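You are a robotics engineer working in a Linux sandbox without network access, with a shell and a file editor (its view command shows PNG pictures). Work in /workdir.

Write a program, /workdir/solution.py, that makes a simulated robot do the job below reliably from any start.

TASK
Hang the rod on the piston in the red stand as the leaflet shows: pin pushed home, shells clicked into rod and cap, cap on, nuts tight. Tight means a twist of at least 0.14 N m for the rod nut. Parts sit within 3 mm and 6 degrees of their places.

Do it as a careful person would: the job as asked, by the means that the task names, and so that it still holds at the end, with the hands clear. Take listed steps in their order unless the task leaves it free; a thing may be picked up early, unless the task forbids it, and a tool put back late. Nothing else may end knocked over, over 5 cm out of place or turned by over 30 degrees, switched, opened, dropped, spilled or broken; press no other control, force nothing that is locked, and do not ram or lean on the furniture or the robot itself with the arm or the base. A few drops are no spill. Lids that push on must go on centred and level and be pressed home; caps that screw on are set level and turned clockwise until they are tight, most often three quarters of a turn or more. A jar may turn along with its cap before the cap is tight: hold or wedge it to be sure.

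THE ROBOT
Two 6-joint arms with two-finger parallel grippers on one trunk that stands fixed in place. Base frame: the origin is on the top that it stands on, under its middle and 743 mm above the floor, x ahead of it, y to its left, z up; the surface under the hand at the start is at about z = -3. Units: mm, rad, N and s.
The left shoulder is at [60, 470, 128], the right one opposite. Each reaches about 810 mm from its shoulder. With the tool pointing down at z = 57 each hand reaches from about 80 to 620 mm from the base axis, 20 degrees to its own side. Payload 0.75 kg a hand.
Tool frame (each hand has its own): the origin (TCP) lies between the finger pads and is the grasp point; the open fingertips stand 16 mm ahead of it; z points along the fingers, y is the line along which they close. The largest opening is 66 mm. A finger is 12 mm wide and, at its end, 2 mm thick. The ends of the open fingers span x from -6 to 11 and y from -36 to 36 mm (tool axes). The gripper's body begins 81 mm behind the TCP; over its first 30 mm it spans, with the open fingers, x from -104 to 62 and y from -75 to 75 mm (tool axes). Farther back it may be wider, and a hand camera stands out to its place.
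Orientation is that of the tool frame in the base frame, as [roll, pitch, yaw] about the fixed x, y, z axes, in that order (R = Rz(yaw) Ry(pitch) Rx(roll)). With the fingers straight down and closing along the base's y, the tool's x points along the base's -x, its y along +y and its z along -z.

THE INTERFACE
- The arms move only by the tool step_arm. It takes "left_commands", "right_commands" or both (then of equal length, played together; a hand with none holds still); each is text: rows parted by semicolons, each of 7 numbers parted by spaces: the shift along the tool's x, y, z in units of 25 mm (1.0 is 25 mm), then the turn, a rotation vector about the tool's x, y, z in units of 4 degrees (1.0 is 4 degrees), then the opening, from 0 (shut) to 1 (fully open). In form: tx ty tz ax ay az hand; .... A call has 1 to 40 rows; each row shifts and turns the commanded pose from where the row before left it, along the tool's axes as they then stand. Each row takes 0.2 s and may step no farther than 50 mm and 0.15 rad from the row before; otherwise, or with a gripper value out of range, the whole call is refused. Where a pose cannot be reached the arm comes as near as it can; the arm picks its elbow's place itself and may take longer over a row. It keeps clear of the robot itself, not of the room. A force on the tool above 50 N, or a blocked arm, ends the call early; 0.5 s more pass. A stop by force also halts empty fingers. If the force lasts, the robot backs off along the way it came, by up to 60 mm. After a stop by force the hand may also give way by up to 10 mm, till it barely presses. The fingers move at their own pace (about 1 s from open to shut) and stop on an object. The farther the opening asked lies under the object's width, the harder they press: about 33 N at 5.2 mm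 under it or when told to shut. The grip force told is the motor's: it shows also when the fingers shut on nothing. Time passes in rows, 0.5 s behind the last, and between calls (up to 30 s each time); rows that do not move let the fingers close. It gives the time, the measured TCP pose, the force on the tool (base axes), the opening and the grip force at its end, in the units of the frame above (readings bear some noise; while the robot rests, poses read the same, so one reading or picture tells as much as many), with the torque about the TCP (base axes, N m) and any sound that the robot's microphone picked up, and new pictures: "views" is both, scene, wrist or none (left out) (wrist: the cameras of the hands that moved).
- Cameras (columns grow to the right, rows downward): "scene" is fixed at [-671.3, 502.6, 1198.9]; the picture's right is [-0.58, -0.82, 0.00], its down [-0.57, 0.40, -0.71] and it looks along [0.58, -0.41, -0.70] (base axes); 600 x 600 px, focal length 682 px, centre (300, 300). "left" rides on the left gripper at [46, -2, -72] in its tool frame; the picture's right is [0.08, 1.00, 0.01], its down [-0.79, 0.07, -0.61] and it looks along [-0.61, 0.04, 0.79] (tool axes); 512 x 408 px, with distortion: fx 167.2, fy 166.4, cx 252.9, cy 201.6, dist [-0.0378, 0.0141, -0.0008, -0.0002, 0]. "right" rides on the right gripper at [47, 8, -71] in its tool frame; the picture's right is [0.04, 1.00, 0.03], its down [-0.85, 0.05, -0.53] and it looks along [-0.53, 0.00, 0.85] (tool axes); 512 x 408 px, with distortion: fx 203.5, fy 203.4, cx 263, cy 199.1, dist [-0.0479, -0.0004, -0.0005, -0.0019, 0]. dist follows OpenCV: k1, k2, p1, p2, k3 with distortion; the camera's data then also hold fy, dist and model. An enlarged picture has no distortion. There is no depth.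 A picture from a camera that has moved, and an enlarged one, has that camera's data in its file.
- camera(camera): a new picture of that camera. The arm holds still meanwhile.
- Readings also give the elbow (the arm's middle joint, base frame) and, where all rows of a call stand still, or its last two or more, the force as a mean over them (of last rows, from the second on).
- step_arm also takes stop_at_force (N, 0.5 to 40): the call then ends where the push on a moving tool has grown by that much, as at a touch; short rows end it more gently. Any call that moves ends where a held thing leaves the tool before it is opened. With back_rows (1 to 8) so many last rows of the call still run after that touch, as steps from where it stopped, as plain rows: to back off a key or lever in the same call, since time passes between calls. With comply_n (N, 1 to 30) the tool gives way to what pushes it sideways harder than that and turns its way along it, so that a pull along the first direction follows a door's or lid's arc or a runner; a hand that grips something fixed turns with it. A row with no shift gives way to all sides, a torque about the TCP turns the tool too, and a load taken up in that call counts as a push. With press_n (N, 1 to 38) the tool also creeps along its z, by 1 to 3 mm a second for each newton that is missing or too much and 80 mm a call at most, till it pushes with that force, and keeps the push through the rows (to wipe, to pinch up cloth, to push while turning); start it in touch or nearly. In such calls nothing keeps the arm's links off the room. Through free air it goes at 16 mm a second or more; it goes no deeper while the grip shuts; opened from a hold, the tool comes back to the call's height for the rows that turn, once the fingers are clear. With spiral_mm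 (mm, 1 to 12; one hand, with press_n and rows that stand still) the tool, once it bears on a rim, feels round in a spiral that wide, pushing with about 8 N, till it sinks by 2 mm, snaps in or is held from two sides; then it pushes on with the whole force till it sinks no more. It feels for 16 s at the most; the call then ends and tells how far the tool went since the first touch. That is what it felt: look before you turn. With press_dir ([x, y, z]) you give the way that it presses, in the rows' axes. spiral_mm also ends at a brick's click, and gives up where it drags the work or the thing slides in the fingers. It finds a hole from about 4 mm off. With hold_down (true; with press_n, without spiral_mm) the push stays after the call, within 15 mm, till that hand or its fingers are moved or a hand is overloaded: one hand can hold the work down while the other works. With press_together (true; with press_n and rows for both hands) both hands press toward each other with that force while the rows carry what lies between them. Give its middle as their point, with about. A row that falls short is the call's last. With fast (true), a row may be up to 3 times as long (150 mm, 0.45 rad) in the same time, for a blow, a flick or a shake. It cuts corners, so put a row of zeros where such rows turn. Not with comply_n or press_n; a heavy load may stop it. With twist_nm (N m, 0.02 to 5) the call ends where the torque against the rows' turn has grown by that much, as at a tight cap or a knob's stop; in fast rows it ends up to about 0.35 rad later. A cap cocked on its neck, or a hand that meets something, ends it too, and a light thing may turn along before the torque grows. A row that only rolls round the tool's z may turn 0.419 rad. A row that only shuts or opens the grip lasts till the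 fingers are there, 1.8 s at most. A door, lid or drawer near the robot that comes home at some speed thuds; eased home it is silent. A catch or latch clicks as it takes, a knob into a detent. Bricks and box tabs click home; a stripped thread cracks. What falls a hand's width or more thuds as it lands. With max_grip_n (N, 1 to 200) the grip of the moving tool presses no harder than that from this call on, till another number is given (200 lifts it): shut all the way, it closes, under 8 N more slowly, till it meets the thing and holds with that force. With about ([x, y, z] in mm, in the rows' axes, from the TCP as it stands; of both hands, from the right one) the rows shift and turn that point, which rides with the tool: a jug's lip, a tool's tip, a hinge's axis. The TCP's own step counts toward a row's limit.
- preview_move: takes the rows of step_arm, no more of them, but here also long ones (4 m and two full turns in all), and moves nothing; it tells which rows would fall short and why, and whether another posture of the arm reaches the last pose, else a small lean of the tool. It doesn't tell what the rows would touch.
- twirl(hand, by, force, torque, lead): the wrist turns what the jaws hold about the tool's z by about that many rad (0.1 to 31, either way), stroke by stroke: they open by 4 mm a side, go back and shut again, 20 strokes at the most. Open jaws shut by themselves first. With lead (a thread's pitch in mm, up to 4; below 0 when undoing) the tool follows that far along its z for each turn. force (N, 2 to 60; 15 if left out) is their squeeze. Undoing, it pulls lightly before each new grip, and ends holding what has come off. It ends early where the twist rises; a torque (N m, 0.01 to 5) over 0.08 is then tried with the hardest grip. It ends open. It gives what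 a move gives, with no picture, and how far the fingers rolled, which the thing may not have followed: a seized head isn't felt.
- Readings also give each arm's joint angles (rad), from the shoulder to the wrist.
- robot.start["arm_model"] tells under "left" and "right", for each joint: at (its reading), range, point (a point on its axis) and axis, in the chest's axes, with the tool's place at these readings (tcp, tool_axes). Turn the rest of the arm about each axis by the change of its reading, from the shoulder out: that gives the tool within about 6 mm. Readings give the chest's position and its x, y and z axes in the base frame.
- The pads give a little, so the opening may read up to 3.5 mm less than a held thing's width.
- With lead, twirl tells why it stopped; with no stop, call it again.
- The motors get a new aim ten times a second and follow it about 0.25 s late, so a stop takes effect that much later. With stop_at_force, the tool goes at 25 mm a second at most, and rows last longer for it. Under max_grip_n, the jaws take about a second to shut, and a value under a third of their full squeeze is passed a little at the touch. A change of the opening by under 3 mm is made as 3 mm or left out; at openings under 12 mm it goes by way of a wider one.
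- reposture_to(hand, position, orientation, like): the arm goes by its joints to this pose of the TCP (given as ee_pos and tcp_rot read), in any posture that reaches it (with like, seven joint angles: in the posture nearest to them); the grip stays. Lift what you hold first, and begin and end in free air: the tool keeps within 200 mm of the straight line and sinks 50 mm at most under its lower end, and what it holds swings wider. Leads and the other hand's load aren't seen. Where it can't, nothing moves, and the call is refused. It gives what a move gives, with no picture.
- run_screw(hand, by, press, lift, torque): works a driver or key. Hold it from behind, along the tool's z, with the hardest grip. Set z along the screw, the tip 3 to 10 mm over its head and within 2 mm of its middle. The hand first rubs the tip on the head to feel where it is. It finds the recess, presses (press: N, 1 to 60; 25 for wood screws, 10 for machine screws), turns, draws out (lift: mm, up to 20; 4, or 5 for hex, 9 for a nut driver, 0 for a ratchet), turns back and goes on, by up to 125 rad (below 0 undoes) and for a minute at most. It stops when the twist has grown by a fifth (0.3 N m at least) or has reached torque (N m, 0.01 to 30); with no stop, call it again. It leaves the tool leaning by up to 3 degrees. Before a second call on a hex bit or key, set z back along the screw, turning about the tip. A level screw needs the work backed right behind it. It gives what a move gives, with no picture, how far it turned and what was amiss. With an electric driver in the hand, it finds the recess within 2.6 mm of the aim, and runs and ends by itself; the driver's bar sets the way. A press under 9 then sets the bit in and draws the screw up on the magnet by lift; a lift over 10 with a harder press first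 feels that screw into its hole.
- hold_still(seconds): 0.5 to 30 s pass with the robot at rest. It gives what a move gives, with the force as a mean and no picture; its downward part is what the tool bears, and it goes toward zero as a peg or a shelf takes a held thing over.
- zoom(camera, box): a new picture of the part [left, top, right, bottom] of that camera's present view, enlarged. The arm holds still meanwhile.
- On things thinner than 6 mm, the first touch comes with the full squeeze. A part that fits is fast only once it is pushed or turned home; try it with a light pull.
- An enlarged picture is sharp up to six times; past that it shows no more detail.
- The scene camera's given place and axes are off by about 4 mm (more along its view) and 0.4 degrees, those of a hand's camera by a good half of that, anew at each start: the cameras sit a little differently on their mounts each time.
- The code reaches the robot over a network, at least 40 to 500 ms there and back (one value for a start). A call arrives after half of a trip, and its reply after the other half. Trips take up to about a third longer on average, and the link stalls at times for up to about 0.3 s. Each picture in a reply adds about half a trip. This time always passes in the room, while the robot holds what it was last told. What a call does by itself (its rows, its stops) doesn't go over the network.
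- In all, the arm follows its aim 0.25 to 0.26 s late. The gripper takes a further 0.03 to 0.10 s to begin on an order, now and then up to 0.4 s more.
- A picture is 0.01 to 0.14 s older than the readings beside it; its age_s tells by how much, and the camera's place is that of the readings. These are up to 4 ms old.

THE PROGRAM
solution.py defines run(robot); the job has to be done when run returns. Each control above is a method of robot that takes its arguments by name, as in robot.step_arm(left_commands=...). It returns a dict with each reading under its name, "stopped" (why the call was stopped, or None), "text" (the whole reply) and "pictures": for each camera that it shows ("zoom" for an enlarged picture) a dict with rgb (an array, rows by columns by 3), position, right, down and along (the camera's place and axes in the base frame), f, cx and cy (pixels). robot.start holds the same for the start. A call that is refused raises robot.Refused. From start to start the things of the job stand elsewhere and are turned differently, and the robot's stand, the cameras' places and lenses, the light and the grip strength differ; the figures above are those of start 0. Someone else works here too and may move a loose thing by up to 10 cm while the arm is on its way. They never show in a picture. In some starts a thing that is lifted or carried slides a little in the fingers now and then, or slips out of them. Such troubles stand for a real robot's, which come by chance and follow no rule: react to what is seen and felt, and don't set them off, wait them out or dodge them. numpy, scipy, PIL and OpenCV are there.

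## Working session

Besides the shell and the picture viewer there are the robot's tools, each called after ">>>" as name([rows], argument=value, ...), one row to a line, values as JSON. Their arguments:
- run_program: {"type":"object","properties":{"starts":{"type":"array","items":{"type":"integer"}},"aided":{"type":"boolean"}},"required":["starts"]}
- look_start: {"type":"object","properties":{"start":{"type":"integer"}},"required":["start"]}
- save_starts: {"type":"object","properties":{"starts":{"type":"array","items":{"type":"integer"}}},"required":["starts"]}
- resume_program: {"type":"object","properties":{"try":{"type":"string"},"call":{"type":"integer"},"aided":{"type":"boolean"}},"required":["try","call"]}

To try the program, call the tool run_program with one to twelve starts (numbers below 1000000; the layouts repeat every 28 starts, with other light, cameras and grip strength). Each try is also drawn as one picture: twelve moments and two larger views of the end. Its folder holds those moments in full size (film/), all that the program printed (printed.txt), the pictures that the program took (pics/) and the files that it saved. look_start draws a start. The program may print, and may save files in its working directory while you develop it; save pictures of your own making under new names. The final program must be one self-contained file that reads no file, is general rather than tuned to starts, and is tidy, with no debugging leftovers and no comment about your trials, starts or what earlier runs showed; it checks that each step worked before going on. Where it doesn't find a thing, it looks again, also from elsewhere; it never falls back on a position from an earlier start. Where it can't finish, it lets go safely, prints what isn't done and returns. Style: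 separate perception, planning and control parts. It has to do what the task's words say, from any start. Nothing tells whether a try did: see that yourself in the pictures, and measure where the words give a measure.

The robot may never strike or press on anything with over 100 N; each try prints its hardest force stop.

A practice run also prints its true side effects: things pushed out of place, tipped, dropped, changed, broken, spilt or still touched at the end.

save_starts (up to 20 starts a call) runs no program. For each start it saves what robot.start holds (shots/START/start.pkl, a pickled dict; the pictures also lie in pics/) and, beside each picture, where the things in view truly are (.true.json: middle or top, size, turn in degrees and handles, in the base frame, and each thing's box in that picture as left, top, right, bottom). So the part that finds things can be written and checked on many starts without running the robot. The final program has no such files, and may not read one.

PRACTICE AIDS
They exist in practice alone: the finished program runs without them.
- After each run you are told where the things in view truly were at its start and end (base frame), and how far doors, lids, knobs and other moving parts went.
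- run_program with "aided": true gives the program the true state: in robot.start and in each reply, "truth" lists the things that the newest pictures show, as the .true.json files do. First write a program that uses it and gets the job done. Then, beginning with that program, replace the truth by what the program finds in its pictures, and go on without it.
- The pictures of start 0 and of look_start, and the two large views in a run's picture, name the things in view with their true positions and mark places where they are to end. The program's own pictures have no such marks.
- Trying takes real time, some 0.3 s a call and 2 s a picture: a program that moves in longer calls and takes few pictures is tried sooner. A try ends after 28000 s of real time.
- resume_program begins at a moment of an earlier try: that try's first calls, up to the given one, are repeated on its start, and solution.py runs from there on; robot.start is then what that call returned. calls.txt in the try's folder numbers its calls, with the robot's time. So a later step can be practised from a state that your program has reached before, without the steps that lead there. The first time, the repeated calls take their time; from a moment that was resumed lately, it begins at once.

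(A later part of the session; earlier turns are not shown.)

```bash
cd /workdir && wc -l src/*.py && ls dev
```

```text
   101 src/00_head.py
   230 src/10_view.py
   114 src/11_shapes.py
   129 src/12_edges.py
   198 src/13_parts.py
   119 src/14_search.py
    83 src/20_kinematics.py
    85 src/21_calibration.py
   193 src/22_space.py
    50 src/23_grasps.py
   110 src/24_planner.py
   114 src/30_arm.py
    87 src/31_hand.py
   201 src/32_cell.py
    66 src/33_scout.py
    66 src/34_handling.py
   183 src/36_job.py
  2129 total
__pycache__
build.sh
col0.py
dbg.py
dims.py
e1.py
e10.py
e2.py
e3.py
e4.py
e5.py
e6.py
e7.py
e8.py
e9.py
fing.py
kin0.py
lib.py
loc.pkl
loc0.py
models0.py
mont.py
o.sh
ov.py
rect.py
sub.py
t1.py
t10.py
t11.py
t12.py
t13.py
t2.py
t3.py
t4.py
t5.py
t6.py
t7.py
t8.py
t9.py
tl.py
tr.py
v1.py
```

```bash
cd /workdir && cat src/00_head.py src/10_view.py src/11_shapes.py
```

```text
"""Hangs a connecting rod on a piston: rod, pin, shells, cap and nuts.

PERCEPTION  locates the cameras on the bench's own speckle and fits edge models of the parts.
PLANNING    holds the arms' kinematics, their calibration, clearances and the choice of grasps.
CONTROL     drives the soft joints and carries out the leaflet's steps, checking each one.

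Lengths are in mm and angles in rad. Poses are 4 x 4 matrices in the base frame.
"""
import contextlib
import copy
import itertools
from collections import namedtuple

import cv2
import numpy as np
from scipy.optimize import least_squares
from scipy.spatial import ConvexHull
from scipy.spatial.distance import cdist
from scipy.spatial.transform import Rotation

HANDS = ('left', 'right')
EX, EY, EZ = np.eye(3)
DEG = np.pi / 180
MAX_WIDTH = 66.5


class Failed(Exception):
    """A step did not work out."""


def rot(axis, angle):
    """Rotation matrix about the x (0), y (1) or z (2) axis."""
    c, s = np.cos(angle), np.sin(angle)
    i, j = (axis + 1) % 3, (axis + 2) % 3
    R = np.eye(3)
    R[i, i], R[i, j], R[j, i], R[j, j] = c, -s, s, c
    return R


def pose(R=None, p=(0, 0, 0)):
    T = np.eye(4)
    if R is not None:
        T[:3, :3] = R
    T[:3, 3] = p
    return T


def shift(p):
    return pose(None, p)


def turn(axis, angle):
    return pose(rot(axis, angle))


def inv(T):
    return pose(T[:3, :3].T, -T[:3, :3].T @ T[:3, 3])


def apply(T, points):
    return np.asarray(points, float) @ T[:3, :3].T + T[:3, 3]


def twist(x):
    """Pose from a shift and a rotation vector."""
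    return pose(cv2.Rodrigues(np.array(x[3:6], float))[0], x[:3])


def untwist(T):
    return np.r_[T[:3, 3], Rotation.from_matrix(T[:3, :3]).as_rotvec()]


def between(A, B, share):
    """The pose part of the way from A to B."""
    return A @ twist(untwist(inv(A) @ B) * share)


def gap(A, B):
    """Distance and angle between two poses."""
    x = untwist(inv(A) @ B)
    return norm(x[:3]), norm(x[3:])


def norm(v):
    return np.linalg.norm(v, axis=-1)


def unit(v):
    v = np.asarray(v, float)
    return v / np.maximum(norm(v), 1e-12)[..., None]


def wrap(angle):
    return (angle + np.pi) % (2 * np.pi) - np.pi


def frame(z, y, p=(0, 0, 0)):
    """Pose with the given z axis and its y axis as near to y as can be."""
    z = unit(z)
    x = unit(np.cross(y, z))
    return pose(np.column_stack([x, np.cross(z, x), z]), p)
# ======================================================================================
# PERCEPTION
# ======================================================================================

class View:
    """A picture as an ideal pinhole camera sees it, with the best known pose of that camera."""

    def __init__(self, picture, T=None):
        self.rgb = picture['rgb']
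        self.K = np.array([[picture['f'], 0, picture['cx'] - 0.5],
                           [0, picture.get('fy', picture['f']), picture['cy'] - 0.5], [0, 0, 1]])
        self.dist = np.array(picture.get('dist', np.zeros(5)), float)
        self.size = self.rgb.shape[1::-1]
        if self.dist.any():
            maps = cv2.initUndistortRectifyMap(self.K, self.dist, None, self.K, self.size, cv2.CV_32F)
            self.rgb = cv2.remap(self.rgb, *maps, cv2.INTER_CUBIC)
        u, _, vt = np.linalg.svd(np.array([picture['right'], picture['down'], picture['along']]).T)
        self.told = pose(u @ vt, picture['position'])
        self.T = self.told if T is None else T
        self.blockers = []
        self.cache = {}

    def project(self, points, T=None):
        local = apply(inv(self.T if T is None else T), points)
        return local[..., :2] / np.maximum(local[..., 2:], 1) * np.diag(self.K)[:2] + self.K[:2, 2]

    def holds(self, uv, margin=0):
        return np.all((uv >= margin) & (uv <= np.array(self.size) - 1 - margin), axis=-1)

    def rays(self, uv):
        """Directions of pixels in the camera's own axes."""
        xy = (np.asarray(uv, float) - self.K[:2, 2]) / np.diag(self.K)[:2]
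        return np.concatenate([xy, np.ones_like(xy[..., :1])], axis=-1)

    def hit(self, uv, z, T=None):
        """Where pixels meet the level plane at height z."""
        T = self.T if T is None else T
        d = self.rays(uv) @ T[:3, :3].T
        return T[:3, 3] + d * (z - T[2, 3]) / np.minimum(d[..., 2:], -1e-3)

    def pixel_size(self, points):
        return np.maximum((points - self.T[:3, 3]) @ self.T[:3, 2], 1) / self.K[0, 0]

    def box(self, points, most=6):
        """Zoom box round some points, in the pixels of the camera's raw picture."""
        size = np.array(self.size)
        uv = np.clip(self.project(points), 0, size)
        uv = cv2.projectPoints(self.rays(uv), np.zeros(3), np.zeros(3), self.K, self.dist)[0][:, 0]
        half = size / 2 * np.clip((np.ptp(uv, axis=0) / size).max(), 1 / most, 0.9)
        middle = np.clip((uv.min(0) + uv.max(0)) / 2, half, size - half)
        return [int(round(v)) for v in (*(middle - half), *(middle + half))]

    def logs(self):
        return np.log(self.rgb.astype(np.float32) + 12)

    def contours(self):
        """Squared colour gradients as doubled-angle vectors; grain alone stays below one."""
        if 'contours' not in self.cache:
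            image = blur(np.sqrt(self.rgb + np.float32(10)), 0.8)
            gx, gy = cv2.Sobel(image, -1, 1, 0), cv2.Sobel(image, -1, 0, 1)
            field = blur(np.dstack([(gx * gx - gy * gy).sum(2), 2 * (gx * gy).sum(2)]), 0.6)
            self.cache['contours'] = field / np.float32(np.clip(12 * np.percentile(norm(field[::4, ::4]), 30), 1, 8))
        return self.cache['contours']

    def slid(self, pixels):
        """This view with all that it expects to see shifted in the picture."""
        view = copy.copy(self)
        view.K = self.K.copy()
        view.K[:2, 2] += pixels
        return view

    def hidden(self, points, owner=None):
        """Which points lie behind other bodies, given as (shape, pose), that stand in this view's way."""
        hidden = np.zeros(len(points), bool)
        eye = self.T[:3, 3]
        sight = unit(points - eye)
        for shape, T in self.blockers:
            near = norm(np.cross(sight, apply(T, shape.middle) - eye)) < norm(shape.high - shape.middle)
            if shape is not owner and near.any():
                hidden[near] |= shape.blocks(apply(inv(T), points[near]), apply(inv(T), eye))
        return hidden


def blur(image, sigma):
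    return cv2.GaussianBlur(image.astype(np.float32), (0, 0), sigma)


def grow(mask, radius):
    """Dilates a mask, or erodes it when the radius is negative."""
    kernel = cv2.getStructuringElement(cv2.MORPH_ELLIPSE, (2 * abs(radius) + 1,) * 2)
    return (cv2.dilate if radius > 0 else cv2.erode)(mask.astype(np.uint8), kernel) > 0


def match_patches(a, b, half, radius, step, least=0.6):
    """Pairs of (column, row) where a patch of image a is found again in image b."""
    full = [cv2.boxFilter((m != 0).astype(np.float32), -1, (2 * half + 1,) * 2) for m in (a, b)]
    wanted = np.zeros(a.shape, bool)
    wanted[half:-half:step, half:-half:step] = True
    wanted &= (full[0] > 0.8) & (full[1] > (0.7 if radius < half else -1))
    wide = half + radius
    padded = np.pad(b, wide)
    pairs = []
    for i, j in np.argwhere(wanted):
        patch = a[i - half:i + half + 1, j - half:j + half + 1]
        if patch.std() < 0.012:
            continue
        score = cv2.matchTemplate(padded[i:i + 2 * wide + 1, j:j + 2 * wide + 1], patch, cv2.TM_CCORR_NORMED)
        _, peak, _, (u, v) = cv2.minMaxLoc(np.where(score < 0.999, score, 0))
        if peak < least or min(u, v) == 0 or max(u, v) == 2 * radius:
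            continue
        c = score[v - 1:v + 2, u - 1:u + 2].tolist()
        uu, vv = c[1][0] + c[1][2] - 2 * peak, c[0][1] + c[2][1] - 2 * peak
        uv = (c[0][0] + c[2][2] - c[0][2] - c[2][0]) / 4
        du, dv = (c[1][2] - c[1][0]) / 2, (c[2][1] - c[0][1]) / 2
        det = uu * vv - uv * uv
        if det > 0.12 * (uu + vv) ** 2:
            pairs.append([j, i, j + u - radius - (vv * du - uv * dv) / det,
                          i + v - radius - (uu * dv - uv * du) / det])
    return np.array(pairs).reshape(-1, 2, 2)


class Bench:
    """A map of the chipped paint on the bench top, 1 mm a pixel, on which cameras find themselves."""

    CORNER = np.array([-100., -620.])
    SIZE = (760, 1240)

    def __init__(self):
        self.z = 0.
        self.views = []
        self.speckle, self.bare = None, None

    def points(self, pixels):
        xy = np.asarray(pixels, float) + self.CORNER
        return np.concatenate([xy, np.full_like(xy[..., :1], self.z)], axis=-1)

    def flatten(self, view, image, height=0., T=None):
        """An image of the view as seen from straight above, exact at a height over the bench."""
        plane = np.array([[1, 0, self.CORNER[0]], [0, 1, self.CORNER[1]], [0, 0, self.z + height], [0, 0, 1]])
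        H = view.K @ inv(view.T if T is None else T)[:3] @ plane
        return cv2.warpPerspective(image, H, self.SIZE, flags=cv2.INTER_LINEAR | cv2.WARP_INVERSE_MAP)

    def coarseness(self, view, points):
        """How many mm of the bench one pixel of the view covers at these points."""
        sight = points - view.T[:3, 3]
        ahead = np.maximum(sight @ view.T[:3, 2], 1e-3) / norm(sight)
        return np.where(ahead > 0.45, view.pixel_size(points) * norm(sight) / np.abs(sight[..., 2]), 99)

    def sharpness(self, view):
        """Weight of the view at each pixel of the map; zero where it does not show the bench well."""
        grid = np.stack(np.meshgrid(*[np.arange(4.5, n, 10) for n in self.SIZE]), axis=-1)
        coarse = cv2.resize(self.coarseness(view, self.points(grid)).astype(np.float32), self.SIZE)
        inside = self.flatten(view, np.ones(view.rgb.shape[:2], np.float32)) > 0.99
        return (inside & (coarse < 4)) / (1 + coarse ** 2)

    def pattern(self, view):
        """The view's share of the map: how much bluer each spot is than its surroundings."""
        logs = blur(view.logs(), 0.7)
        tint = self.flatten(view, logs[..., 2] - logs[..., 0])
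        light = self.flatten(view, logs[..., 1])
        ok = self.sharpness(view) > 0
        if ok.sum() < 1000:
            return np.zeros_like(tint)
        paint = ok & (tint >= np.percentile(tint[ok], 80))
        ok = grow(ok & (light > np.median(light[paint]) - 0.8) & (tint > np.median(tint[paint]) - 0.7), -3)
        detail = tint - blur(tint * ok, 6) / (blur(ok, 6) + 1e-3)
        return np.clip(blur(detail * ok, 0.8), -0.15, 0.15) * ok

    def redraw(self):
        """Merges the map's views, trusting each where it agrees with the others."""
        patterns = [self.pattern(v) for v in self.views]
        weights = [self.sharpness(v) * (p != 0) for v, p in zip(self.views, patterns)]
        total = sum(w * p for w, p in zip(weights, patterns))
        offered = sum(weights)
        for w, p in zip(weights, patterns):
            rest = total - w * p
            agreement = blur(p * rest, 4) / np.sqrt(blur(p * p, 4) * blur(rest * rest, 4) + 1e-10)
            w *= 0.02 + np.clip(2.5 * agreement - 1.25, 0, 1)
        self.bare = blur(sum(weights) > 0.35 * offered, 5) > 0.5
        self.speckle = sum(w * p for w, p in zip(weights, patterns)) / (sum(weights) + np.float32(1e-9))

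    def locate(self, view, doubt):
        """Corrects the view's pose, which may be off by doubt mm on the bench.

        Returns the square root of the information on that pose, or None without a match.
        """
        before, fit = view.T, None
        stages = [(2, 12, int(doubt / 2) + 1, 11, 5.), (1, 15, 5, 22, 1.5), (1, 13, 2, 15, 0.7)]
        for scale, half, radius, step, tolerance in stages if doubt > 20 else stages[::2]:
            images = [m[::scale, ::scale] for m in (self.pattern(view), self.speckle)]
            pairs = match_patches(*images, half, radius, step, 0.6 if scale == 1 else 0.45) * scale
            if len(pairs) >= 12:
                agree = cv2.findHomography(pairs[:, 0], pairs[:, 1], cv2.RANSAC, tolerance, maxIters=8000)[1]
                pairs = pairs[agree.ravel() > 0]
            if len(pairs) < 12:
                view.T = before
                return None
            seen, points = view.project(self.points(pairs[:, 0])), self.points(pairs[:, 1])
            noise = np.hypot(0.25, 0.2 / view.pixel_size(points))[:, None]
            fit = least_squares(lambda x: ((view.project(points, view.T @ twist(x)) - seen) / noise).ravel(),
                                np.zeros(6), loss='soft_l1', x_scale=np.repeat([1, 0.005], 3))
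            view.T = view.T @ twist(fit.x)
        return np.linalg.cholesky(fit.jac.T @ fit.jac + 1e-6 * np.eye(6)).T

    def adjust(self, fixed):
        """Makes all views agree. The first few share one camera, which may only tilt."""
        patterns = [self.pattern(v) for v in self.views]
        links = []
        for i, j in itertools.combinations(range(len(self.views)), 2):
            pairs = match_patches(patterns[i], patterns[j], 14, 3, 28, 0.75) if j >= fixed else []
            if len(pairs) >= 4:
                ends = [(self.views[n], self.points(pairs[:, k])) for k, n in enumerate((i, j))]
                noise = 0.1 * np.sqrt(1 + sum(self.coarseness(v, p) ** 2 for v, p in ends))
                links.append((i, j, *[v.project(p) for v, p in ends], noise[:, None]))

        def poses(x):
            eye = shift(self.views[0].T[:3, 3])
            tilt = eye @ twist(np.r_[0, 0, 0, x[:2] * 0.007, 0]) @ inv(eye)
            steps = x[2:].reshape(-1, 6) * np.repeat([3, 0.01], 3)
            return ([tilt @ v.T for v in self.views[:fixed]]
                    + [v.T @ twist(s) for v, s in zip(self.views[fixed:], steps)])

        def residuals(x):
            T, V = poses(x), self.views
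            return np.concatenate([x] + [((V[i].hit(a, self.z, T[i]) - V[j].hit(b, self.z, T[j]))[:, :2] / s).ravel()
                                         for i, j, a, b, s in links])

        start = np.zeros(2 + 6 * (len(self.views) - fixed))
        for view, T in zip(self.views, poses(least_squares(residuals, start, loss='soft_l1', max_nfev=20).x)):
            view.T = T
def arc(radius, start=0, end=360, centre=(0, 0)):
    """Points on a circle between two angles in degrees."""
    n = int(abs(end - start) / (15 if radius < 15 else 7.5))
    angles = np.linspace(start, end, n + 1)[:n if abs(end - start) == 360 else None] * DEG
    return list(radius * np.column_stack([np.cos(angles), np.sin(angles)]) + centre)


def hexagon(radius, centre=(0, 0)):
    return arc(radius, centre=centre)[2::4]


def oblong(u0, u1, v0, v1):
    return [(u0, v0), (u1, v0), (u1, v1), (u0, v1)]


def corners(low, high):
    return np.array(list(itertools.product(*zip(low, high))), float)


def mirrored(half):
    """An outline made of one half and its mirror image."""
    return half + [(-u, v) for u, v in half[::-1] if abs(u) > 1e-6]


def edge_points(a, b, left, right):
    """Rows of (point, direction, the normals of both faces) along an edge."""
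    n = int(norm(b - a) / 2.017) + 1
    rows = np.tile([a, unit(b - a), left, right], (n, 1, 1))
    rows[:, 0] += np.outer((np.arange(n) + 0.5) / n, b - a)
    return rows


class Prism:
    """An outline with holes, drawn out along the x (0), y (1) or z (2) axis."""

    def __init__(self, axis, span, *loops):
        self.axes = np.roll(np.eye(3), -1 - axis, axis=0)
        loops = [np.array(loop, float) for loop in loops]
        self.low, self.high = np.r_[loops[0].min(0), min(span)], np.r_[loops[0].max(0), max(span)]
        inside = np.zeros(((self.high - self.low)[1::-1] * 4).astype(int) + 6, np.uint8)
        cv2.fillPoly(inside, [np.round((loop - self.low[:2]) * 4 + 2).astype(np.int32) for loop in loops], 1)
        self.inside = grow(inside, -2)
        edges = []
        for i, loop in enumerate(loops):
            if (cv2.contourArea(loop.astype(np.float32), True) > 0) != (i == 0):
                loop = loop[::-1]
            below, above = (np.column_stack([loop, np.full(len(loop), z)]) for z in sorted(span))
            sides = unit(np.cross(below - np.roll(below, 1, axis=0), EZ))
            for j in range(len(loop)):
                edges += [edge_points(below[j - 1], below[j], sides[j], -EZ),
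                          edge_points(above[j - 1], above[j], sides[j], EZ),
                          edge_points(below[j - 1], above[j - 1], sides[j - 1], sides[j])]
        self.edges = np.concatenate(edges) @ self.axes

    def blocks(self, points, eye):
        """Which points this solid hides from the eye."""
        points, eye = points @ self.axes.T, self.axes @ eye
        sight = eye - points + 1e-9
        ends = np.stack([self.low + 0.2 - points, self.high - 0.2 - points]) / sight
        enter, leave = np.maximum(ends.min(0).max(1), 0), np.minimum(ends.max(0).min(1), 1)
        hit = enter < leave
        t = np.linspace(enter[hit], leave[hit], 24)[..., None]
        cells = ((points[hit, :2] + t * sight[hit, :2] - self.low[:2]) * 4 + 2.5).astype(int)
        hit[hit] = self.inside[cells[..., 1], cells[..., 0]].any(0)
        return hit


class Hull:
    """The convex solid round some points."""

    def __init__(self, points):
        hull = ConvexHull(points)
        self.planes = hull.equations
        normals = self.planes[:, :3]
        self.edges = np.concatenate([
            edge_points(*hull.points[np.delete(hull.simplices[i], k)], normals[i], normals[j])
            for (i, k), j in np.ndenumerate(hull.neighbors) if i < j and normals[i] @ normals[j] < 0.9999])

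    def blocks(self, points, eye):
        near, far = (p @ self.planes[:, :3].T + self.planes[:, 3] + 0.2 for p in (points, eye))
        t = near / (near - far + 1e-9)
        return np.where(near > far, t, 0).max(1, initial=0) < np.where(near > far, 1, t).min(1, initial=1)


class Shape:
    """Solids that make up one body."""

    def __init__(self, *solids, size=1.):
        self.solids, self.size = solids, size
        self.edges = np.concatenate([s.edges for s in solids])
        self.edges[:, 0] *= size
        self.crease = np.sum(self.edges[:, 2] * self.edges[:, 3], axis=1) < 0.8
        self.boxes = size * np.array([[s.edges[:, 0].min(0), s.edges[:, 0].max(0)] for s in solids])
        self.low, self.high = self.boxes[:, 0].min(0), self.boxes[:, 1].max(0)
        self.corners = corners(self.low, self.high)
        self.middle = (self.low + self.high) / 2

    def blocks(self, points, eye):
        return np.any([s.blocks(points / self.size, eye / self.size) for s in self.solids], axis=0)

    def facing(self, eye):
        """The creases that are turned toward the eye, and the outline that it sees."""
        facing = np.einsum('nij,nj->ni', self.edges[:, 2:], eye - self.edges[:, 0]) > 0
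        return self.edges[np.where(self.crease, facing.any(1), facing[:, 0] != facing[:, 1])]

    def seen(self, view, T, most=400):
        """The edge points and their directions that a view shows of this body at pose T."""
        eye = apply(inv(T), view.T[:3, 3])
        edges = self.facing(eye)
        edges = edges[view.holds(view.project(apply(T, edges[:, 0])), 3)]
        edges = edges[::len(edges) // (2 * most) + 1]
        edges = edges[~self.blocks(edges[:, 0], eye)]
        edges = edges[~view.hidden(apply(T, edges[:, 0]), self)]
        return edges[:, 0], edges[:, 1]
```

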